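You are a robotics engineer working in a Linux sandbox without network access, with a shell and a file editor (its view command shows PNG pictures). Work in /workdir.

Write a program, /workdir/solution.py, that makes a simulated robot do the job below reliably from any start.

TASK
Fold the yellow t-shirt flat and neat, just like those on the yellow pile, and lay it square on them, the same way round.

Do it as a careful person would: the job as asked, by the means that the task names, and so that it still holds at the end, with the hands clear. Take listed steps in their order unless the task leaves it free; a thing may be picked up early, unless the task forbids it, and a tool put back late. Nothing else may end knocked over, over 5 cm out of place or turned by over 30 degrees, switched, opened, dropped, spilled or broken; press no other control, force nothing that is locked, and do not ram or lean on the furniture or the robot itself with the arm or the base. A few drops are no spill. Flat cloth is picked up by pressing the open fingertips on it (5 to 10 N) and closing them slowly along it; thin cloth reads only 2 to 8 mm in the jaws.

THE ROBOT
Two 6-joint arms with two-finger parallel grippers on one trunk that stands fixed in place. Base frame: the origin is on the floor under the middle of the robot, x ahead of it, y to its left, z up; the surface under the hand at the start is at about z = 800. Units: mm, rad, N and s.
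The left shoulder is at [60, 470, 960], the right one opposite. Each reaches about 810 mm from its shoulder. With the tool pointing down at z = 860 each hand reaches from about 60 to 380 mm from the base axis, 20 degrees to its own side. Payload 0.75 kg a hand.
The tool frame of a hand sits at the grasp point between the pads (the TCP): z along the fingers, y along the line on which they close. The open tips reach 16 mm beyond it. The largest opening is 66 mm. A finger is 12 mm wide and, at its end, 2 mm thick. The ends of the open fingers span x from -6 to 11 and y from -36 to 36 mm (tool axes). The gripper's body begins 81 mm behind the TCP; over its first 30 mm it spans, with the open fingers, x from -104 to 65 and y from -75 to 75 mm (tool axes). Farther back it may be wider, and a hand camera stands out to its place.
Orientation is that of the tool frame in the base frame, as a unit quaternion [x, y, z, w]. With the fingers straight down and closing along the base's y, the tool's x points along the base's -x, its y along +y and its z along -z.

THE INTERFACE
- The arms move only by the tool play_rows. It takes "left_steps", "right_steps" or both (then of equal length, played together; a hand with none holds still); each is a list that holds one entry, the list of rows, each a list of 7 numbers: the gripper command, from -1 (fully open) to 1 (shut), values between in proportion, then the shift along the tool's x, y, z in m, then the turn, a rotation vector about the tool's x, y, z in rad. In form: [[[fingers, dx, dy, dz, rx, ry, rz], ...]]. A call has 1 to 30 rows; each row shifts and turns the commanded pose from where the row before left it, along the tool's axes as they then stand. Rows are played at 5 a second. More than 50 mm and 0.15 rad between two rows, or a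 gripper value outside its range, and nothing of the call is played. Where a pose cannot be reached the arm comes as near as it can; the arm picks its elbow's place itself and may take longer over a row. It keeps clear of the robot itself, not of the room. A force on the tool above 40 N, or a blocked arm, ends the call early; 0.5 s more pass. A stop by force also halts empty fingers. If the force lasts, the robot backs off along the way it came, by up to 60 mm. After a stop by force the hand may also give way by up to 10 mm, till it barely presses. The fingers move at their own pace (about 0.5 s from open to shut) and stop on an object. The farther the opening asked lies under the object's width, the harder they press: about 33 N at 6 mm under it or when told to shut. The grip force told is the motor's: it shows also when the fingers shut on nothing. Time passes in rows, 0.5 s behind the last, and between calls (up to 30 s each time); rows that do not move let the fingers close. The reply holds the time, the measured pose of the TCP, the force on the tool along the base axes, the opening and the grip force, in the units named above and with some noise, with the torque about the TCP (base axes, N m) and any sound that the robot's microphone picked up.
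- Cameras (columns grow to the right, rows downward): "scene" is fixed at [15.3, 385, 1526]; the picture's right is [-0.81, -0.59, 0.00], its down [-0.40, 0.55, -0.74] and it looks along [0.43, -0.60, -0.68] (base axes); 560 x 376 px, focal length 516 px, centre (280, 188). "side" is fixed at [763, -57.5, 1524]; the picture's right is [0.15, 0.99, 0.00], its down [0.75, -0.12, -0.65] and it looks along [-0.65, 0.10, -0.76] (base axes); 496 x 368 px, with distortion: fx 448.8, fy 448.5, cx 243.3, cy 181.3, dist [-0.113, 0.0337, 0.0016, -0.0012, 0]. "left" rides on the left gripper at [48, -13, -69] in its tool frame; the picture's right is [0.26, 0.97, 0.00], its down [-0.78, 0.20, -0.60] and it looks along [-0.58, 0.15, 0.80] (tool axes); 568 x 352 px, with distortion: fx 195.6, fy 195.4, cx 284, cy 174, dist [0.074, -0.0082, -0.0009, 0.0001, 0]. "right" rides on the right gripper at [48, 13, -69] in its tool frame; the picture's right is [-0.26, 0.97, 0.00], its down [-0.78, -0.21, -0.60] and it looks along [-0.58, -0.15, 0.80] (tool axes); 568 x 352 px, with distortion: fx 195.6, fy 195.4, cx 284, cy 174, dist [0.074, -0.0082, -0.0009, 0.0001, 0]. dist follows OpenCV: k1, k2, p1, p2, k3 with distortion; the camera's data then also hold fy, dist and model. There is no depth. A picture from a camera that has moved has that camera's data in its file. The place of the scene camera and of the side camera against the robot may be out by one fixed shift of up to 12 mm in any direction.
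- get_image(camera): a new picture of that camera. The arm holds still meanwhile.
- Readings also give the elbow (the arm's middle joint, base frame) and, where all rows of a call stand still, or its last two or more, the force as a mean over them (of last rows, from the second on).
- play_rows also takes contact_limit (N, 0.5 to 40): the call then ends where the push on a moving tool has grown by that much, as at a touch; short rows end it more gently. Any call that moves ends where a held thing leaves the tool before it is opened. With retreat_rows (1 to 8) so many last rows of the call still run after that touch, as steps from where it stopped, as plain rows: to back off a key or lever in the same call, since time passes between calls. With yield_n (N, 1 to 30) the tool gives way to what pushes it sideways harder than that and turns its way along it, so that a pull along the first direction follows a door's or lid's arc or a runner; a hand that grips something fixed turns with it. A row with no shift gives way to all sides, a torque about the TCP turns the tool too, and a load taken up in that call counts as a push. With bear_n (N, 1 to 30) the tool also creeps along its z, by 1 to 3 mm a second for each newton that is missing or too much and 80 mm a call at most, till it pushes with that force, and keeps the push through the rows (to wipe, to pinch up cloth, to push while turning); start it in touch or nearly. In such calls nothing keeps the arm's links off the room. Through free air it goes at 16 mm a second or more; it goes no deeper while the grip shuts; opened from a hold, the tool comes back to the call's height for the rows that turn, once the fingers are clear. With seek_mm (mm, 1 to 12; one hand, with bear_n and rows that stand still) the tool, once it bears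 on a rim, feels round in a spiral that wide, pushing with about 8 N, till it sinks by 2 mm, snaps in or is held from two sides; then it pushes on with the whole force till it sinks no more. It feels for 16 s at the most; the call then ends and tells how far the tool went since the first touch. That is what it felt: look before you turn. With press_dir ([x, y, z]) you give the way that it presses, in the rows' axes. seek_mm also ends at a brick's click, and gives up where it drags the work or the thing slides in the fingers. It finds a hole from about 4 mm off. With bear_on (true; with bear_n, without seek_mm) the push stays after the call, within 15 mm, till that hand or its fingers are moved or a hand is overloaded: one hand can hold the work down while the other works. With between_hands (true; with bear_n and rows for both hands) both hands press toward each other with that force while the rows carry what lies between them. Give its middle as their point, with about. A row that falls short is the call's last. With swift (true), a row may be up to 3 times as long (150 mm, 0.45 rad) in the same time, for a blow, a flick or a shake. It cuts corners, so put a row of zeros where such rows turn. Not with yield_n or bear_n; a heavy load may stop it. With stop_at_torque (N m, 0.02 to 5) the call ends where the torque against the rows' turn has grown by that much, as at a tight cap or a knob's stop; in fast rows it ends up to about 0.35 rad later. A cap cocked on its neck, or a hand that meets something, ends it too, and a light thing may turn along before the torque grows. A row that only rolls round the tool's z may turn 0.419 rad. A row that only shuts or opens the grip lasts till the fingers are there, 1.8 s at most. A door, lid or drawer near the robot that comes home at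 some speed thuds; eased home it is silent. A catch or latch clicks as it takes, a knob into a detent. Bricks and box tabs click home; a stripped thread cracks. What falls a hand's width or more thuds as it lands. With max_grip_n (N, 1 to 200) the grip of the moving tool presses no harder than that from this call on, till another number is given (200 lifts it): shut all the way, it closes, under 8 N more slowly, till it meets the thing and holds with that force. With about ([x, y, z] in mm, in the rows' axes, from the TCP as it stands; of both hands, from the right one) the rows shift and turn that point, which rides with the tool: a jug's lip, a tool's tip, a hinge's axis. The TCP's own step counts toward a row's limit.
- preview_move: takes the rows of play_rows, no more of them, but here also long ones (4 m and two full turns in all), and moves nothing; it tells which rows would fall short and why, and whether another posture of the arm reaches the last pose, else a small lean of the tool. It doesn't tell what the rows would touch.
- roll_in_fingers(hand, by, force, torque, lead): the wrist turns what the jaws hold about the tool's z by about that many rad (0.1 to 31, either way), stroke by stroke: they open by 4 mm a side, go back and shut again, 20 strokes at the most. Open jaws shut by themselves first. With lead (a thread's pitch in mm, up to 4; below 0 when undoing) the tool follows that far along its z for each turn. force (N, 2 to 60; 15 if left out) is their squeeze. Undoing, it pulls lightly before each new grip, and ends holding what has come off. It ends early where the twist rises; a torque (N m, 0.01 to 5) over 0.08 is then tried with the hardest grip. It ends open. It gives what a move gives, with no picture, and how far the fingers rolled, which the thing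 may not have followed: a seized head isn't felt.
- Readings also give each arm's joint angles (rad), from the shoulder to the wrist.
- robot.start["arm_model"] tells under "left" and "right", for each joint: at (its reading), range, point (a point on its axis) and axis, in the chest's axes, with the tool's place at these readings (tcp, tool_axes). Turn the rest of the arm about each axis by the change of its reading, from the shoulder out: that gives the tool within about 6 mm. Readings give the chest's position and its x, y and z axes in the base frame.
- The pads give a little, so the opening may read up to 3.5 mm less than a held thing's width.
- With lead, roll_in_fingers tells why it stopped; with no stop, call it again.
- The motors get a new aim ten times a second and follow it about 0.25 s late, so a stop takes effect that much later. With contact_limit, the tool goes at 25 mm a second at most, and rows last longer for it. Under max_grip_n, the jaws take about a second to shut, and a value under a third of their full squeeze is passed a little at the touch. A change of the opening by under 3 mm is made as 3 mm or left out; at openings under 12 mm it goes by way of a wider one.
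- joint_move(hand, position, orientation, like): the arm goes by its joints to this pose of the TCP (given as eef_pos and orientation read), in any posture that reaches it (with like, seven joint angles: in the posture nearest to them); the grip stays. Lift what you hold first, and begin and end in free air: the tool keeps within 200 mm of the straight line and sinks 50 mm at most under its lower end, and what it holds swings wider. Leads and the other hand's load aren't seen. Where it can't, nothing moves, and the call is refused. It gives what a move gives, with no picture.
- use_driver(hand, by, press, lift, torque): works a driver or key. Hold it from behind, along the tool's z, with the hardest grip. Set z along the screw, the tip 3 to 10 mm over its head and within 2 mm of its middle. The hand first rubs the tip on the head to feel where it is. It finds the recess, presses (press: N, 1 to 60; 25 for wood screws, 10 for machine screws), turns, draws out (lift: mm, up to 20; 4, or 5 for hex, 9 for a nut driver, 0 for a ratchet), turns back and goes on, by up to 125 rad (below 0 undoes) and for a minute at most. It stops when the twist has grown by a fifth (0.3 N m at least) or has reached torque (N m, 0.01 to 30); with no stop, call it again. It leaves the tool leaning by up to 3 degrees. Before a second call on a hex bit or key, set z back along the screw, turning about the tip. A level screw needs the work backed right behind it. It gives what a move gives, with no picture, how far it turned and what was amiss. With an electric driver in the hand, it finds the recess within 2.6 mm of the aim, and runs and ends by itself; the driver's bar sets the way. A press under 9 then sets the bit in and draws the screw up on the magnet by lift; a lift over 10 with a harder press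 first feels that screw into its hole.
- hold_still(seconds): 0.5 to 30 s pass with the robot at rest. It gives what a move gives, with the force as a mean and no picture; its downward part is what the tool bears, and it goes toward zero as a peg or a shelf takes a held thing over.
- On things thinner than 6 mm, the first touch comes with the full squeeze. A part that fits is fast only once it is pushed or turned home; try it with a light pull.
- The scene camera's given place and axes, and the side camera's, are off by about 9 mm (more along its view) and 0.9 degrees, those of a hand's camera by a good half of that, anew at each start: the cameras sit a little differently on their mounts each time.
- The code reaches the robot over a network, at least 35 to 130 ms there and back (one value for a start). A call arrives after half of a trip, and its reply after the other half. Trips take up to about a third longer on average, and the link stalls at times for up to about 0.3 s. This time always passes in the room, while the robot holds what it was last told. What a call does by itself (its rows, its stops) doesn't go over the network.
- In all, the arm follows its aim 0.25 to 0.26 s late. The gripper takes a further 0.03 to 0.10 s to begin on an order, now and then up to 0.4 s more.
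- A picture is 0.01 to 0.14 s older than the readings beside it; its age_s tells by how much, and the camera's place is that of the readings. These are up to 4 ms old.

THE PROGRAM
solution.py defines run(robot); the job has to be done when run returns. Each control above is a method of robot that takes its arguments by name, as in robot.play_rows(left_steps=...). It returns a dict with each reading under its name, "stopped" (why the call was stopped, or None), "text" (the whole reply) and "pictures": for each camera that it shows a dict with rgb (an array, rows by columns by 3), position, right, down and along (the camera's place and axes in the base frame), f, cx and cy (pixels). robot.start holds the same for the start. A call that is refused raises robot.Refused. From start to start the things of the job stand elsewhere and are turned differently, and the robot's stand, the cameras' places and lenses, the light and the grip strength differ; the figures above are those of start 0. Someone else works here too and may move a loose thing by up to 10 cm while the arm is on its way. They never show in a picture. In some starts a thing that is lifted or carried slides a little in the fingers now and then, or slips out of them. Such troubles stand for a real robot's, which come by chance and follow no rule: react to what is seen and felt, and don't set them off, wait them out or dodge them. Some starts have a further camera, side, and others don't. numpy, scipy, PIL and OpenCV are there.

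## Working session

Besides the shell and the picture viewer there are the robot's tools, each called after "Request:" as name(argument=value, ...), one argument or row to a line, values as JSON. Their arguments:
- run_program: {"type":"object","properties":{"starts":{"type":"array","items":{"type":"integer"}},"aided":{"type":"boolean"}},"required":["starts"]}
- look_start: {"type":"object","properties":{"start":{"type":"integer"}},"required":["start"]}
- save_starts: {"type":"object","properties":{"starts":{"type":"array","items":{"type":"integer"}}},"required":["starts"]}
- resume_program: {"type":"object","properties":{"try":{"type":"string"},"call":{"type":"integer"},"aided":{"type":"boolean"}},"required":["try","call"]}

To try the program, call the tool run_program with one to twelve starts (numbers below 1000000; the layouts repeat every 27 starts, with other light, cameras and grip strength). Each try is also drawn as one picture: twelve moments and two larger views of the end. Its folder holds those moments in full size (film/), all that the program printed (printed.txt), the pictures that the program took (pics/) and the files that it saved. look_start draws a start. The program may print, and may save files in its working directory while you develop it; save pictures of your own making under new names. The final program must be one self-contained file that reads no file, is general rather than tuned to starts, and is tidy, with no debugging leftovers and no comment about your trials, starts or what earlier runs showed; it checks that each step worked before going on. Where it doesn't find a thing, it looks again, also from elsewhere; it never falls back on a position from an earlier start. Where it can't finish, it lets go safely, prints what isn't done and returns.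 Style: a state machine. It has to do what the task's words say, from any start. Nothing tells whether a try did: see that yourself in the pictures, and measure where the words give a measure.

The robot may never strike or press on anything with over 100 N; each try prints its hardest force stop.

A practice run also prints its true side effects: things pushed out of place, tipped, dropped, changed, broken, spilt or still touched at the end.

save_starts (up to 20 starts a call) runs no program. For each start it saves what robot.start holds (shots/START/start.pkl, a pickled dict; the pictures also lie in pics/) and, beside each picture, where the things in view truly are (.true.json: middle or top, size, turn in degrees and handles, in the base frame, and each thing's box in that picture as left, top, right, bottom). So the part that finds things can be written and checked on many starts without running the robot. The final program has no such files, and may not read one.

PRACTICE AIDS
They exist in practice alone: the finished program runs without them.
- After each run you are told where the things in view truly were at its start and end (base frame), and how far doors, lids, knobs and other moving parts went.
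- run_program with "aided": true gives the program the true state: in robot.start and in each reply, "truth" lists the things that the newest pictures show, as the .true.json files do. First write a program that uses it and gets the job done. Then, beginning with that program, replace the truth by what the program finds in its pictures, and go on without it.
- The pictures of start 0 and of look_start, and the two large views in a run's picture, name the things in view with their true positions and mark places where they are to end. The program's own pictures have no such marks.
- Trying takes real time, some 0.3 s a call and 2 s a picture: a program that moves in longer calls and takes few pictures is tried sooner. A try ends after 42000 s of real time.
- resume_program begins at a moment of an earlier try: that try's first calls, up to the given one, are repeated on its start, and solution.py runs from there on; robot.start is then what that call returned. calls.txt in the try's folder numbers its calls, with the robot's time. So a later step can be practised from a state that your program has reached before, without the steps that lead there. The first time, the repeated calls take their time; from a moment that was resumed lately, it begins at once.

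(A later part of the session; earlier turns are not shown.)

```bash
cd /workdir; cat src/d_arms.py; cat dev/hooks.py; cat dev/r10.py; cat tools/build.sh
```

```text
# ---------------------------------------------------------------- moving

OPEN, SHUT = 66.0, 0.0
FINGERTIP = 16.0
FAST, STEADY, SLOW = 480.0, 240.0, 130.0
HAND_BALLS = np.array([(0, 50, -96, 33), (0, -50, -96, 33), (-85, 0, -110, 32), (48, 0, -69, 25),
                       (0, 0, -150, 40), (0, 0, -200, 45), (0, 0, -30, 30)], float)
CLEARANCE = 36.0


class Trouble(Exception):
    """A step did not work."""


class Pose(NamedTuple):
    """Where the fingertips truly are, how the tool is turned and leans, and the opening."""
    x: float
    y: float
    z: float
    yaw: float = 0.0
    lean_x: float = 0.0
    lean_y: float = 0.0
    grip: float = OPEN

    @classmethod
    def of(cls, tcp, axes, grip):
        lean = unit(axes[:2, 2]) * np.degrees(np.arccos(np.clip(-axes[2, 2], -1, 1)))
        upright = turn([-lean[1], lean[0], 0.0]) @ axes
        return cls(*(tcp + FINGERTIP * axes[:, 2]), heading(-upright[:, 0]), *lean, grip)

    @property
    def place(self):
        return np.array([self.x, self.y])

    @property
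    def lean(self):
        return np.array([self.lean_x, self.lean_y])

    @property
    def frame(self):
        axes = tool_axes(self.yaw, np.linalg.norm(self.lean), heading(self.lean))
        return np.array(self[:3]) - FINGERTIP * axes[:, 2], axes

    def at(self, place, z, **changes):
        return self._replace(x=place[0], y=place[1], z=z, **changes)

    def moved(self, shift=(0.0, 0.0), rise=0.0, **changes):
        return self.at(self.place + shift, self.z + rise, **changes)

    def leaning(self, lean):
        return self._replace(lean_x=lean[0], lean_y=lean[1])


def outward(hand, place):
    return unit(np.asarray(place)[:2] - SHOULDER[hand][:2])


def reaches(hand, pose):
    return joint_margin(hand, *pose.frame) > 0.08


def comfortable(hand, place, yaw):
    """The nearest yaw that the wrist allows at a place."""
    waist = heading(outward(hand, place))
    return waist + np.clip(wrap(yaw - waist), -140, 140)


def within_reach(hand, pose):
    """The pose, leaning away from the shoulder as far as it has to; at the arm's full length it gives up its own lean and falls short."""
    way = outward(hand, pose.place)
    for give in np.linspace(0.0, 1.0, 9):
        for extra in np.arange(0.0, 112.0, 2.0):
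            trial = pose.moved(-way * 28 * give).leaning(pose.lean * (1 - give) + way * extra)
            if reaches(hand, trial):
                return trial
    raise Trouble(f'the {hand} hand cannot reach {np.round(pose[:3])}')


def bulk(hand, pose):
    """Balls (x, y, z, radius) that fill a hand and its forearm."""
    place, axes = pose.frame
    elbow, wrist = joint_lines(hand, place, axes)[1][2:4]
    middles = np.vstack([place + HAND_BALLS[:, :3] @ axes.T, np.linspace(wrist, elbow, 6)[1:5]])
    return np.column_stack([middles, np.append(HAND_BALLS[:, 3], [32.0] * 4)])


def gap_between(first, second):
    first, second = first[..., :, None, :], second[..., None, :, :]
    return (np.linalg.norm((first - second)[..., :3], axis=-1) - (first + second)[..., 3]).min((-1, -2))


def feasible(poses, moving):
    """The poses, with the moving hands leaning so that they reach them and keep clear of each other."""
    poses = {hand: within_reach(hand, poses[hand]) if hand in moving else poses[hand] for hand in HANDS}
    balls = {hand: bulk(hand, poses[hand]) for hand in HANDS}
    gap = gap_between(*balls.values())
    while gap < CLEARANCE:
        best = (gap + 0.5,)
        for hand in moving:
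            inward = heading(poses[OTHER[hand]].place - poses[hand].place)
            for angle in (-50, 0, 50):
                pose = poses[hand].leaning(poses[hand].lean + 4 * direction(inward + angle))
                trial = bulk(hand, pose)
                if reaches(hand, pose) and (trial[:4, 2] - trial[:4, 3]).min() > TABLE + 5:
                    best = max(best, (gap_between(trial, balls[OTHER[hand]]), hand, pose, trial), key=lambda option: option[0])
        if len(best) == 1:
            break
        gap, hand, poses[hand], balls[hand] = best
    return poses


def between(start, end, share):
    moving = [hand for hand in HANDS if start[hand] != end[hand]]
    return feasible({**start, **{hand: Pose(*(np.array(start[hand]) * (1 - share) + np.array(end[hand]) * share))
                                 for hand in moving}}, moving)


def placed(hand, x, y, z, yaw=0.0, lean=0.0, grip=OPEN):
    return Pose(x, y, z, yaw, *(outward(hand, (x, y)) * lean), grip)


def mirrored(x, y, z, yaw=0.0, lean=0.0, grip=OPEN):
    """Poses for both hands; y and yaw are the left one's."""
    return {hand: placed(hand, x, SIDE[hand] * y, z, SIDE[hand] * yaw, lean, grip) for hand in HANDS}


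class Arms:
    """Queues straight moves between poses and plays them as rows."""

    def __init__(self, robot):
        self.robot, self.reading = robot, dict(robot.start)
        self.calibration = Calibration()
        self.queue = []
        self.sense = {hand: np.zeros(6) for hand in HANDS}
        self.start_from_reading({hand: self.opening(hand) for hand in HANDS})

    def measured(self, hand):
        return (np.array(self.reading[hand + '_eef_pos'], float),
                Rotation.from_quat(self.reading[hand + '_orientation']).as_matrix())

    def actual(self, hand):
        return Pose.of(*self.calibration.true_pose(hand, *self.measured(hand)), self.opening(hand))

    def opening(self, hand):
        return float(self.reading[hand + '_opening'])

    def force(self, hand):
        return np.array(self.reading[hand + '_wrist_force'], float)

    def start_from_reading(self, grips):
        self.aim = {hand: self.measured(hand) for hand in HANDS}
        self.joints = dict.fromkeys(HANDS)
        self.goal = {}
        for hand in HANDS:
            pose = self.actual(hand)
            waist = heading(outward(hand, pose.place))
            self.goal[hand] = pose._replace(yaw=waist + wrap(pose.yaw - waist), grip=grips[hand])
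        self.reached = self.goal

    def forget_queue(self):
        self.queue, self.goal = [], self.reached

    def to(self, poses, speed=STEADY, rows=1):
        start = self.goal
        end = feasible({**start, **poses}, poses)
        for hand in poses:
            change = np.subtract(end[hand], start[hand])
            length = max(np.linalg.norm(change[:3]), 5.8 * np.linalg.norm(change[3:6]))
            rows = max(rows, int(np.ceil(5 * length / speed - 1e-6)))
        self.queue += [between(start, end, share) for share in np.arange(1, rows + 1) / rows]
        self.goal = end
        return self

    def shift(self, hands, shift=(0.0, 0.0), rise=0.0, speed=STEADY, rows=1, **changes):
        return self.to({hand: self.goal[hand].moved(shift, rise, **changes) for hand in hands}, speed, rows)

    def wait(self, rows=1):
        return self.to({}, rows=rows)

    def play(self, pressing=False):
        """Plays the queue; after a stop without a push on the hands it goes on at half the speed."""
        queue, self.queue = self.queue, []
        stops = 0
        while queue:
            rows, queue = queue[:28], queue[28:]
            stop = self.play_rows(rows, pressing)
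            if not stop:
                continue
            stops += 1
            self.aim = {hand: self.measured(hand) for hand in HANDS}
            if stops > 2 or max(np.linalg.norm(self.force(hand)) for hand in HANDS) > 26 or 'force' in stop:
                self.start_from_reading({hand: SHUT if self.opening(hand) < 20 else self.opening(hand) for hand in HANDS})
                raise Trouble(stop)
            here = {hand: np.array(self.actual(hand)) for hand in HANDS}
            gaps = [sum(np.linalg.norm((row[hand] - here[hand])[[0, 1, 2, 6]]) for hand in HANDS) for row in rows]
            rest = rows[int(np.argmin(gaps)):]
            for hand in HANDS:
                if self.reading[hand + '_joint angles'][3] < CRANK + 0.03:
                    self.bend_elbow(hand, rest[0][hand])
            queue = [rest[0]] + [row for pair in zip(rest, rest[1:]) for row in (between(*pair, 0.5), pair[1])] + queue

    def bend_elbow(self, hand, pose):
        """Brings an arm whose elbow has gone past straight back to its usual posture."""
        place, axes = self.calibration.motor_pose(hand, *within_reach(hand, pose.moved(rise=15.0)).frame)
        joints = joint_angles(hand, place, axes) * (-SIDE[hand], 1, 1, -SIDE[hand], 1, -SIDE[hand])
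        try:
            self.reading.update(self.robot.joint_move(hand=hand, position=place.tolist(), like=np.insert(joints, 2, 0.0).tolist(),
                                                      orientation=Rotation.from_matrix(axes).as_quat().tolist()))
        except self.robot.Refused as refusal:
            print(f'the {hand} elbow stays straight: {refusal}')
        self.aim[hand] = self.measured(hand)

    def command(self, hand, pose, pressing):
        """What to tell the motors: each joint leads by its friction, and the shoulder by its sag too."""
        frame = self.calibration.motor_pose(hand, *pose.frame)
        joints = joint_angles(hand, *frame)
        if pressing:
            self.sense[hand][1:3] = np.minimum(self.sense[hand][1:3] + 1, 1)
        elif joints is not None and self.joints[hand] is not None:
            self.sense[hand] = np.clip(self.sense[hand] + np.degrees(joints - self.joints[hand]) / 0.3, -1, 1)
        self.joints[hand] = joints
        lines = joint_lines(hand, *frame)
        load = np.linalg.norm((lines[1][3] - lines[1][0])[:2]) / (UPPER_ARM + FOREARM)
        lead = self.sense[hand] * (0.1, 1.35 * load, 0.35, 0.0, 0.2, 0.0) - (0.0, 2.0 * load - 0.7, 0.0, 0.0, 0.3, 0.0)
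        place, rotation = displaced(lines, lead, frame[0])
        return place, rotation @ frame[1]

    def play_rows(self, queue, pressing):
        steps, aim = {hand: [] for hand in HANDS}, dict(self.aim)
        for row in queue:
            for hand in HANDS:
                place, axes = aim[hand]
                new_place, new_axes = self.command(hand, row[hand], pressing)
                shift = axes.T @ (new_place - place) / 1000
                rotation = Rotation.from_matrix(axes.T @ new_axes).as_rotvec()
                shift *= min(1.0, 0.148 / (np.linalg.norm(shift) + 1e-9))
                rotation *= min(1.0, 0.44 / (np.linalg.norm(rotation) + 1e-9))
                steps[hand].append([float(np.clip(1 - 2 * row[hand].grip / OPEN, -1, 1)), *shift.tolist(), *rotation.tolist()])
                aim[hand] = place + axes @ shift * 1000, axes @ Rotation.from_rotvec(rotation).as_matrix()
        rows = np.array(steps['left'] + steps['right'])
        swift = np.linalg.norm(rows[:, 1:4], axis=1).max() > 0.0497 or np.linalg.norm(rows[:, 4:], axis=1).max() > 0.149
        try:
            reply = self.robot.play_rows(left_steps=[steps['left']], right_steps=[steps['right']], swift=bool(swift))
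        except self.robot.Refused as refusal:
            raise Trouble(f'a move was refused: {refusal}')
        self.reading.update(reply)
        self.aim, self.reached = aim, queue[-1]
        if reply['stopped']:
            return reply['stopped']
        if max(np.linalg.norm(self.measured(hand)[0] - aim[hand][0]) for hand in HANDS) > 55:
            return 'a move fell short'
        if queue[-2:] == [queue[-1]] * 2:
            for hand in HANDS:
                self.trim(hand)
        return None

    def trim(self, hand):
        """Takes up an offset of the command that shows while the hand rests in the air."""
        (place, axes), wanted = self.measured(hand), self.calibration.motor_pose(hand, *self.reached[hand].frame)
        shift, rotation = place - wanted[0], axes @ wanted[1].T
        free = self.reached[hand].z > TABLE + 100 and np.linalg.norm(self.force(hand)) < 13
        if free and (np.linalg.norm(shift) > 18 or Rotation.from_matrix(rotation).magnitude() > 0.15):
            self.aim[hand] = self.aim[hand][0] + shift, rotation @ self.aim[hand][1]

    def view(self, hand):
        reply = self.robot.get_image(camera=hand)
        self.reading.update(reply)
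        return self.calibration.correct(View(hand, reply['pictures'][hand], *self.measured(hand)))

    def views(self, poses):
        self.to(poses, FAST).wait(2).play()
        return [self.view(hand) for hand in poses]


# ---------------------------------------------------------------- handling cloth

PRESS = 8.0
CAUGHT, HELD = 1.5, 0.6


class Grasp(NamedTuple):
    """Where one fingertip comes down on the cloth, and in which direction and how far off the other one does.

    A thick rim curls up as the inner fingertip presses; with a tilt (open, shut), the outer one gets under it.
    """
    spot: np.ndarray
    way: np.ndarray
    yaw_near: float = 0.0
    span: float = 50.0
    askew: tuple = (-40, 40)
    tilt: tuple = (0.0, 0.0)
    meet: float = 15.0
    floor: float = TABLE
    lean: int = 0


def straddling(pose, way):
    """The pose shifted so that the inner fingertip is at its place and the outer one at its height."""
    edge, jaw, _ = pose.frame[1].T
    corner = edge * (2.5 - 8.5 * np.clip(edge[2] / 0.15, -1, 1))
    half = jaw * np.sign(jaw[:2] @ way) * pose.grip / 2
    return pose.moved(half[:2] - corner[:2], -corner[2] - half[2])


def pinch_options(hand, grasp):
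    """Open and shut poses on the bench, each with a cost that grows as it leans or is askew to the rim."""
    options = []
    for askew in range(grasp.askew[0], grasp.askew[1] + 1, 10):
        way = direction(heading(grasp.way) + askew)
        across = left_of(way) * (1.0 if left_of(way) @ outward(hand, grasp.spot) > 0 else -1.0)
        yaw = grasp.yaw_near + wrap(heading(way) - 90 - grasp.yaw_near, 180)
        twist = yaw - heading(outward(hand, grasp.spot))
        yaw -= 180 * np.sign(twist) * (abs(twist) > 150)
        for lean in range(grasp.lean, 43, 6):
            wide = straddling(Pose(*grasp.spot, grasp.floor, yaw, *(across * lean - way * grasp.tilt[0]), grasp.span), way)
            shut = straddling(Pose(*(grasp.spot + way * grasp.meet), grasp.floor, yaw,
                                   *(across * lean - way * grasp.tilt[1]), SHUT), way)
            if all(reaches(hand, pose) for pose in (wide.moved(rise=-PRESS), wide.moved(rise=25.0), shut)):
                options.append((lean + 1.2 * abs(askew), wide, shut))
    return options


def pinch_poses(arms, grasps):
    """The cheapest open and shut poses in which the hands keep clear of each other."""
    options = [pinch_options(hand, grasps[hand]) if hand in grasps else [(0, arms.goal[hand], None)] for hand in HANDS]
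    if not all(options):
        raise Trouble('the cloth is out of reach')
    left, right = (np.array([bulk(hand, wide) for _, wide, _ in own]) for hand, own in zip(HANDS, options))
    cost = np.add.outer(*([option[0] for option in own] for own in options))
    cost = cost + 10 * np.maximum(CLEARANCE + 4 - gap_between(left[:, None], right[None]), 0)
    best = np.unravel_index(np.argmin(cost), cost.shape)
    return {hand: own[index][1:] for hand, own, index in zip(HANDS, options, best) if hand in grasps}


def pinch(arms, grasps, hover=45.0):
    """Presses the open fingertips down across the rims and closes them slowly, sweeping inward.

    A hand that stays empty tries again a little deeper. Returns the spots that the hands hold.
    """
    spots = {}
    for attempt in range(3):
        plans = pinch_poses(arms, grasps)
        if attempt:
            arms.shift(grasps, rise=40.0, grip=30.0)
        else:
            arms.to({hand: wide.moved(rise=hover + 40) for hand, (wide, _) in plans.items()}, FAST)
        arms.to({hand: wide.moved(rise=hover) for hand, (wide, _) in plans.items()}).play()
        depths = dict.fromkeys(plans, PRESS)

        def pressed(which):
            return {hand: plan[which].moved(-outward(hand, plan[which].place) * 0.4 * depths[hand], -depths[hand])
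                    for hand, plan in plans.items()}

        arms.to(pressed(0), SLOW).play(pressing=True)
        for hand in plans:
            push, stretch = arms.force(hand)[2], np.linalg.norm(arms.goal[hand].place - SHOULDER[hand][:2])
            if not 5.5 < push < 14:
                depths[hand] += np.clip((np.clip(push, 8, 11) - push) / np.interp(stretch, (500, 630), (1.6, 0.7)), -4, 10)
        arms.to(pressed(0)).to(pressed(1), rows=5 + 3 * any(grasp.tilt[1] for grasp in grasps.values())).wait().play(pressing=True)
        spots.update({hand: grasp.spot for hand, grasp in grasps.items()})
        grasps = {hand: grasp._replace(spot=grasp.spot - grasp.way * 7, span=min(grasp.span + 10, OPEN))
                  for hand, grasp in grasps.items() if arms.opening(hand) < CAUGHT}
        if not grasps:
            return spots
    raise Trouble('the fingers catch no cloth')


def check_hold(arms, hands):
    for hand in hands:
        if arms.opening(hand) < HELD:
            raise Trouble(f'the {hand} hand holds no cloth')


def let_go(arms, away, opening=45.0):
    """Opens the hands and draws them up and off the cloth, each in its direction."""
    arms.shift(away, rise=1.0, grip=opening).wait()
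    arms.to({hand: arms.goal[hand].moved(way * 25, 35) for hand, way in away.items()}, SLOW + 60)
    arms.shift(away, rise=60.0, speed=FAST, grip=OPEN)
    return arms


def release_flap(arms, way, opening=30.0):
    """Opens a little and draws the hands up and along the flap, so that its end falls flat."""
    arms.shift(HANDS, way * 0.4 * opening, grip=opening).wait()
    arms.shift(HANDS, way * 18, 28.0, SLOW)
    arms.shift(HANDS, rise=60.0, speed=FAST)
    return arms


def folded_over(pose, way):
    """The yaw that a hand needs once the rim that it holds is folded over along a direction."""
    return pose.yaw - 2 * wrap(pose.yaw + 90 - heading(way), 180)


# ---------------------------------------------------------------- sliding the board

RUN_UP = 30.0
BOARD_SPREAD = (BOARD_LENGTH ** 2 + BOARD_WIDTH ** 2) / 14


class Push(NamedTuple):
    """A push on one of the board's edges; the board travels along an arc, at a slant to that edge, and turns by a twist.

    The fields may be arrays that hold many pushes.
    """
    x: float
    y: float
    angle: float
    edge: float
    twist: float
    slant: float
    travel: float

    def way(self, share=1.0):
        return direction(self.angle + self.edge + self.slant + share * self.twist / 2)

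    def board(self, share=1.0):
        return np.array([*((self.x, self.y) + self.way(share) * share * self.travel), self.angle + share * self.twist])

    def facing(self, share):
        return direction(self.angle + self.edge + share * self.twist)

    def fingers(self, share, gap):
        """Where the middle between the fingertips is, a gap behind the edge."""
        depth = np.where(self.edge % 180, BOARD_WIDTH, BOARD_LENGTH) / 2
        aside = depth * np.tan(np.radians(self.slant)) + BOARD_SPREAD * np.radians(self.twist) / self.travel
        return self.board(share)[:2] - self.facing(share) * (depth + gap) - left_of(self.facing(share)) * aside

    def on_bench(self):
        """The x of the nearer and of the farther fingertip as they come down."""
        half = np.abs(self.facing(0.0)[1]) * OPEN / 2
        return self.fingers(0.0, RUN_UP)[0] - half, self.fingers(0.0, RUN_UP)[0] + half


def extents(states):
    """How far boards (x, y, heading) reach ahead, to the left and to the right."""
    x, y, angle = np.atleast_2d(states).T
    cos, sin = np.abs(direction(angle))
    half = (BOARD_LENGTH * sin + BOARD_WIDTH * cos) / 2
    return np.column_stack([x + (BOARD_LENGTH * cos + BOARD_WIDTH * sin) / 2, y + half, half - y])


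def plan_push(board, goal, slack, edge, leftmost):
    """The first of up to three pushes that bring the board within a slack of a goal (x, y, heading), or None if it is there."""
    def off(states):
        miss = (states - goal) / slack
        return np.maximum(np.hypot(miss[:, 0], miss[:, 1]), np.abs(miss[:, 2]))

    states, costs, firsts = np.array([[*board.centre, heading(board.along)]]), np.zeros(1), None
    if off(states)[0] < 1:
        return None
    room = np.maximum(extents(states), extents(goal))[0] + (40.0, 5.0, 30.0)
    room[1] = max(room[1], leftmost)
    plans = []
    for _ in range(3):
        row, *choices = (choice.ravel() for choice in np.meshgrid(
            np.arange(len(states)), (0, 90, 180, 270), np.arange(-28.0, 29.0, 4.0), (-6.0, 0.0, 6.0), (1, 45, 90, 140, 200, 270, 350)))
        push = Push(*states[row].T, *choices)
        direct = np.maximum(((goal[:2] - states[row, :2]) * push.way().T).sum(1), 10.0)
        push = push._replace(travel=np.where(push.travel > 1, push.travel, direct))
        ends, stretch = push.board().T, np.linalg.norm(push.fingers(0.0, RUN_UP).T - SHOULDER['right'][:2], axis=1)
        cost = costs[row] + 0.5 + push.travel / 250 + np.abs(push.twist) / 80 + np.abs(push.slant) / 60 + np.maximum(stretch - 640, 0) / 100
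        keep = np.flatnonzero((push.on_bench()[1] > edge + 20) & (ends[:, 0] > edge + 35) & (np.abs(ends[:, 2]) < 38)
                              & (stretch > 315) & (stretch < 735) & (push.travel > 3.2 * np.abs(push.twist)) & (extents(ends) < room).all(1))
        if not len(keep):
            break
        total = (cost + np.maximum(off(ends), 0.3) + 2 * np.maximum(off(ends) - 0.7, 0))[keep]
        keep = keep[np.argsort(total)[:600]]
        states, costs, firsts = ends[keep], cost[keep], np.column_stack(push)[keep] if firsts is None else firsts[row[keep]]
        plans.append((total.min(), Push(*firsts[0])))
    if not plans:
        raise Trouble('the board cannot be pushed')
    return min(plans)[1]


def push_board(arms, push, edge):
    """Pushes with the right hand's open fingertips, which glide on the bench; one that starts off the bench is held higher.

    The farther the arm reaches, the softer it is and the deeper it has to aim.
    """
    tilt = 3.0 * (push.on_bench()[0] < edge + 20) * np.sign(push.facing(0.0)[1])
    yaw = wrap(push.angle + push.edge, 180)

    def at(share, gap, rise=0.0):
        place, facing = push.fingers(share, gap), push.facing(share)
        z = TABLE + rise + np.interp(np.linalg.norm(place - SHOULDER['right'][:2]), (300.0, 520.0), (2.5, -4.0))
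        poses = [Pose(*place, z, yaw + share * push.twist, *(facing * lean + left_of(facing) * tilt)) for lean in range(4, -50, -3)]
        return {'right': next((pose for pose in poses if reaches('right', pose)), poses[0])}

    arms.to(at(0, RUN_UP, 130), FAST).to(at(0, RUN_UP, 30)).to(at(0, RUN_UP), SLOW).play()
    ease = np.clip((arms.force('right')[2] - 14) / 3, 0.0, 4.0)
    arms.to(at(0, RUN_UP, ease)).to(at(0, 0, ease), SLOW / 2)
    for share in np.linspace(0, 1, int(push.travel / 75) + 2)[1:]:
        arms.to(at(share, -2, ease * (1 - share)), SLOW)
    arms.to(at(1, RUN_UP, 12), SLOW).to(at(1, RUN_UP, 130), FAST).play()


# ================================================================ DEV ONLY
import pickle, time, os, traceback
np.set_printoptions(precision=1, suppress=True, linewidth=220)
DEV = dict(state='', n=0, t0=time.time(), calls=0)
def LOG(*a):
    with open('log.txt', 'a') as f: print(*a, file=f)
_play, _view = Arms.play_rows, Arms.view
def play_rows(self, queue, pressing):
    t = self.reading['time_s']; DEV['calls'] += 1; err = None
    stop = None
    try: stop = _play(self, queue, pressing)
    except Trouble as e: err = e
    o = f"  #{DEV['calls']} rows={len(queue)} t={self.reading['time_s']} dt={self.reading['time_s']-t:.1f} wall={time.time()-DEV['t0']:.0f}"
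    for h in HANDS:
        if queue[0][h] != queue[-1][h] or queue[-1][h].grip < 1:
            a = self.actual(h); g = queue[-1][h]
            o += f"\n      {h[0]} {np.array(g[:6]).round().astype(int).tolist()} err={np.subtract(a[:3], g[:3])} F={self.force(h)} open={a.grip}"
    extra = [l for l in self.reading['text'].split('\n') if not l.startswith(('time_s', 'left', 'right', 'chest', 'stops so far'))]
    LOG(o, extra or '', err or '', stop or '')
    if err: raise err
    if DEV.get('peek') and any(queue[-1][h].grip < 1 and queue[0][h] != queue[-1][h] for h in HANDS) and max(queue[-1][h].z for h in HANDS if queue[-1][h].grip < 1) > 800:
        peek(self, 'side' if 'side' in self.robot.start['pictures'] or DEV.get('side') else 'scene')
        for c in DEV.get('also', {}).get(DEV['state'], []): peek(self, c)
    return stop
def view(self, hand):
    v = _view(self, hand); DEV['n'] += 1; DEV['calls'] += 1
    pickle.dump({'pic': v.picture, 'cam': hand, 'rep': {k: x for k, x in self.reading.items() if k != 'pictures'}}, open(f"v{DEV['n']:03d}_{DEV['state']}_{hand}.pkl", 'wb'))
    for t in self.reading.get('truth', []):
        if 'board' in t['name']: DEV['board'] = t
        if 'folded' in t['name']: DEV['top' if t['centre'][2] > 830 else 'low'] = t
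    return v
Arms.play_rows, Arms.view = play_rows, view
def peek(arms, cam):
    r = arms.robot.get_image(camera=cam); p = r['pictures'][cam]; DEV['calls'] += 1
    arms.reading.update({k: v for k, v in r.items() if k != 'truth'})
    for t in r.get('truth', []):
        if t['name'] == 'yellow t-shirt': LOG('      peek truth', np.array(t['own_corners'], int).tolist(), 'neck', t['neck'], 'top', t['top_z'])
    cv2.imwrite(f"k{DEV['calls']:03d}_{DEV['state']}_{cam}.png", p['rgb'][..., ::-1])
def save(job, state):
    d = {k: ('NT', type(v).__name__, tuple(v)) if hasattr(v, '_fields') else v for k, v in vars(job).items() if k not in ('arms', 'grasps') and isinstance(v, (int, float, str, tuple, list, dict, np.ndarray))}
    if job.shirt is not None: d['shirt'] = ('PATCH', job.shirt.outline)
    d['has_side'] = 'side' in job.arms.robot.start['pictures'] or DEV.get('side', False)
    pickle.dump(dict(job=d, errors=job.arms.calibration.errors, aim=job.arms.aim, goal={h: tuple(p) for h, p in job.arms.goal.items()}, sense=job.arms.sense, state=state, calls=DEV['calls'], n=DEV['n'],
                     key=[job.arms.reading[k] for k in ('time_s', 'left_eef_pos', 'right_eef_pos')]), open(f"s{DEV['calls']:03d}_{state}.pk", 'wb'))
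    pickle.dump(job.arms.calibration.errors, open('cal.pk', 'wb'))
def restore(job):
    import glob
    r = job.arms.reading; best = None
    if r['time_s'] < 1: return None
    for f in sorted(glob.glob('/workdir/runs/*/s[0-9]*.pk')):
        D = pickle.load(open(f, 'rb')); k = D['key']
        e = abs(k[0]-r['time_s'])*.3+np.abs(np.subtract(k[1], r['left_eef_pos'])).sum()+np.abs(np.subtract(k[2], r['right_eef_pos'])).sum()
        if best is None or e < best[0]: best = e, f, D
    e, f, D = best; LOG('restored', f, e); print('restored', f, round(e, 1))
    for k, v in D['job'].items():
        if isinstance(v, tuple) and isinstance(v[0], str) and v[0] == 'NT': v = globals()[v[1]](*v[2])
        elif isinstance(v, tuple) and isinstance(v[0], str) and v[0] == 'PATCH':
            S = Sight([], Grid(150, 950, -850, 460, 2.0)); S.seen[:] = True; v = Patch(S, v[1])
        setattr(job, k, v)
    DEV['side'] = D['job'].get('has_side')
    job.arms.calibration.errors = D['errors']; job.arms.aim = D['aim']; job.arms.goal = {h: Pose(*p) for h, p in D['goal'].items()}
    job.arms.sense = D.get('sense', job.arms.sense)
    DEV['calls'], DEV['n'] = D['calls'], D['n']
    return D['state']
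def note(job, state):
    DEV['state'] = state
    try: save(job, state)
    except Exception as e: LOG('save failed', e)
    LOG('==', state, 'call', DEV['calls'], 't', job.arms.reading['time_s'])
    for t in job.arms.reading.get('truth', []):
        if t['name'] == 'yellow t-shirt': LOG('   truth', np.array(t['own_corners'], int).tolist(), 'neck', t['neck'], 'top', t['top_z'], 'corners', np.array(t['corners'], int).tolist())
    if 'board' in DEV: LOG('   board truth', DEV['board']['centre'], DEV['board']['yaw'] + 90, 'top', DEV.get('top', {}).get('centre'), DEV.get('top', {}).get('yaw'), 'seen', job.board and (job.board.centre, round(heading(job.board.along))))
def VARIANT(*options):
    try: return options[int(os.getcwd().split('start')[1].split('_')[0]) % len(options)]
    except Exception: return options[0]
def PAR(name, default):
    if 'par' not in DEV:
        import glob, json, shutil
        DEV['par'] = {}
        for f in sorted(glob.glob('/workdir/dev/queue/*.json')):
            if 'runs' not in os.getcwd(): break
            try: os.rename(f, 'par.json')
            except OSError: continue
            DEV['par'] = json.load(open('par.json')); print('PAR', DEV['par']); LOG('PAR', DEV['par']); break
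    return DEV['par'].get(name, default)
def LOOK(arms):
    for h in HANDS: arms.view(h)
_step = Job.step
def step(self, state):
    note(self, state)
    new = _step(self, state)
    if new in ('recover', 'give_up'): LOG('TROUBLE in', state)
    print(round(self.arms.reading['time_s']), state, end=' | ')
    return new
Job.step = step
def run(robot):
    job = Job(robot)
    aided = 'truth' in robot.start
    state = restore(job) or 'calibrate'
    while state != 'done':
        t = job.arms.reading['time_s']
        DEV['peek'] = aided and state in ('fold_half', 'stack', 'fold_near')
        if aided and (t > 250 and state in ('pick_up', 'lay_flat', 'cross', 'clear_pile') or job.troubles > 4 or t > 430):
            print('dev stop'); break
        last, state = state, job.step(state)
    note(job, state)
#!/bin/bash
cd /workdir; cat src/[a-y]_*.py dev/hooks.py dev/$1.py > solution.py; python3 -m py_compile solution.py && echo built
```

```bash
cd /workdir; sed -n 292,380p src/e_job.py
```

```text
        self.arms.shift(HANDS, rise=70.0)
        return 'spread'

    def side_grasps(self, side):
        """How to take a side: the left hand by its hem corner, the right one by its cuff."""
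        shirt, skew = self.shirt, skew_of(side.along)
        corner = shirt.tip(unit(side.out - side.along), side.origin, 170)
        cuff = shirt.tip(unit(side.out + 0.22 * side.along), side.place(CUFF_TOP - (30, 0)), 100)
        way = shirt.pointing(cuff, 50.0)
        depth = np.clip((self.edge + 12 - cuff[0]) / max(-way[0], 0.1), 30, 55)
        askew = (-90, 20) if side.is_right else (-20, 90)
        return {'left': Grasp(corner + side.place(CORNER_HOLD) - side.origin, side.out, skew - 90, askew=askew),
                'right': Grasp(cuff - way * depth, way, skew + (90 if skew < 45 else -90))}

    def lay_flat(self):
        """Hangs the shirt by one side and draws it over the bench's edge, which turns it over and smooths it.

        If it comes to lie face down, that side is folded in.
        """
        arms = self.arms
        self.lays += 1
        pinch(arms, self.side_grasps(self.side))
        yaws = {hand: arms.goal[hand].yaw - skew_of(self.side.along) for hand in HANDS}
        fold = min(self.edge + 376, 712.0)

        def move(rows, start, speed, lean=20.0, middle=-5.0, taut=4.0):
            for row in rows:
                half = np.sqrt(np.sum((CUFF_HOLD - CORNER_HOLD) ** 2) - np.sum(np.subtract(*row) ** 2)) / 2 + taut
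                places = {hand: (start + beyond, middle + SIDE[hand] * half, TABLE + height) for hand, (beyond, height) in zip(HANDS, row)}
                arms.to({hand: Pose(*place, comfortable(hand, place, yaws[hand]), lean, 0.0, SHUT) for hand, place in places.items()}, speed, 2)
            arms.wait().play()
            check_hold(arms, HANDS)

        arms.shift(HANDS, rise=70.0)
        move(HOIST, self.edge, FAST, middle=20.0, taut=0.0)
        move(LOWER, self.edge, STEADY + 60, middle=20.0)
        move(DRAW, fold, STEADY + 60)
        if self.face_up:
            move(TUCK, fold, STEADY, 30.0, middle=-13.0, taut=1.0)
        else:
            move(DROP, fold, STEADY, 30.0)
        release_flap(arms, -AHEAD if self.face_up else AHEAD).play()
        self.tucked = self.face_up
        return 'assess'

    # ------------------------------------------------------------ folding

    def far_fold(self):
        """The far fold as a side: its end at the hem and its direction; its misfit tells how crooked it is."""
        side, along = self.side, np.arange(30.0, 410.0, 10.0)
        depth = self.shirt.profile(-side.out, side.origin, along * (left_of(-side.out) @ side.along))
        slope, level = np.polyfit(along, depth, 1)
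        way = unit(side.along - slope * side.out)
        return Side(side.place((0.0, -level)), way, left_of(way), np.abs(depth - level - slope * along).max())

    def neck_inset(self, fold):
        """How far the neck is from the far fold, and how far the outline there is from a collar's."""
        neck, misfit = find_neck(self.shirt, fold.along, fold.place((380.0, -FOLDED_WIDTH / 2)))
        return -fold.local(neck)[1], misfit

    def lies_smooth(self):
        """Whether the outline is that of a flat shirt whose far side is folded in as far as it should be."""
        fold = self.far_fold()
        inset, collar = self.neck_inset(fold)
        depths = -fold.local(self.side.place([(0.0, 0.0), ARMPIT]))[:, 1]
        hem = self.shirt.profile(-fold.along, fold.place((60.0, 0.0)), np.arange(15.0, depths[0] - 12, 5.0))
        slant = np.ptp(hem) if len(hem) else np.inf
        corner = np.linalg.norm(self.shirt.outline - self.side.origin, axis=1).min()
        LOG('   smooth', np.round([self.side.misfit, skew_of(fold.along), fold.misfit, inset, collar, *depths, slant, corner, self.shirt.box(fold.along).length], 1))
        return (abs(skew_of(fold.along)) < 25 and fold.misfit < 16 and collar < 5 and abs(inset - FOLDED_WIDTH / 2 - 3) < 22
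                and np.abs(depths - BODY_WIDTH + FLAP).max() < 36 and slant < 28 and corner < 22)

    def fold_near(self):
        """Draws the shirt nearer and square to the bench, and folds the near side in."""
        arms, fold = self.arms, self.far_fold()
        widths = {'left': np.clip(-fold.local(self.side.origin)[1] - FLAP + 2, FOLDED_WIDTH - 15, FOLDED_WIDTH + 3),
                  'right': np.clip(2 * self.neck_inset(fold)[0], FOLDED_WIDTH, FOLDED_WIDTH + 5)}
        spots = {hand: fold.local(spot) for hand, spot in pinch(arms, self.side_grasps(self.side)).items()}
        far = 540 + 0.6 * max(self.edge - 270, 0.0)
        hem = farthest_left(far - 186) - 106
        drawn = {hand: Pose(far + spots[hand][1], hem + spots['left'][0] - spots[hand][0], TABLE + 25 + 20 * (hand == 'right'),
                            arms.goal[hand].yaw - skew_of(fold.along), grip=SHUT) for hand in HANDS}
        arms.shift(HANDS, rise=32.0)
        arms.to(drawn, STEADY - 60).wait().play()
        check_hold(arms, HANDS)
        flap = {hand: -spots[hand][1] - widths[hand] for hand in HANDS}
        line = {hand: arms.actual(hand).x + flap[hand] for hand in HANDS}
        for share, height, lean in ((-0.5, 0.6, 0), (0.1, 0.75, -10), (0.65, 0.48, -25), (1.0, 0.0, -30)):
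            arms.to({hand: drawn[hand]._replace(x=line[hand] + share * flap[hand], z=TABLE + 27 + height * flap[hand], lean_x=lean,
```

```bash
cd /workdir; ls runs | tail -30; cat tools/fz2.py; cat tools/sub.py; python3 tools/fz2.py 038
```

```text
030_start86
031_start86
032_start86
033_start86
034_start86
035_start86
036_start110
036_start112
036_start114
036_start115
036_start119
036_start122
036_start127
036_start133
037_start138
037_start148
037_start150
037_start151
037_start152
037_start157
037_start158
037_start161
038_start165
038_start172
038_start177
038_start178
038_start179
038_start184
038_start185
038_start202
"""fz2.py RUNS: final stack, the inspect view from the left, rectified, with the pile's true outline"""
exec(open('/workdir/tools/st.py').read().split("if __name__")[0])
ims=[];lab=[]
for R in sys.argv[1].split(','):
  for d in runs(R):
    F=last_views(d,'inspect')
    if not F: continue
    C=calib(d); V=[C.correct(load(f)) for f in F]
    T=[t for f in F for t in pickle.load(open(f,'rb'))['rep'].get('truth',[]) if 'folded' in t['name'] and t['centre'][2]>830]
    c=np.array(T[-1]['centre'][:2]) if T else np.array([400,-180.]); G=Grid(c[0]-160,c[0]+160,c[1]-150,c[1]+165,0.72)
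    for v in V[-2:]:
        im=photo([v],G,865); ticks(im,G); marks(im,G,F[-1])
        if T:
            B=Box(c,direction(T[-1]['yaw']+90),244,215); P=np.array([B.point(a*122,b*107.5) for a,b in((1,1),(1,-1),(-1,-1),(-1,1))])
            cv2.polylines(im,[np.rint(G.pixel(P)).astype(np.int32)],True,(255,0,0),1)
        ims.append(im); lab.append(d.split('/')[-1].replace('start',''))
sheet(ims,4,'/workdir/view/a.png',lab)
def sub(path, old, new, count=1):
    path='/workdir/'+path; s=open(path).read(); assert old in s, (path, old); open(path,'w').write(s.replace(old,new,count))
def cut(path, a, b, new=''):
    path='/workdir/'+path; s=open(path).read(); i=s.index(a); j=s.index(b,i); open(path,'w').write(s[:i]+new+s[j:])
```

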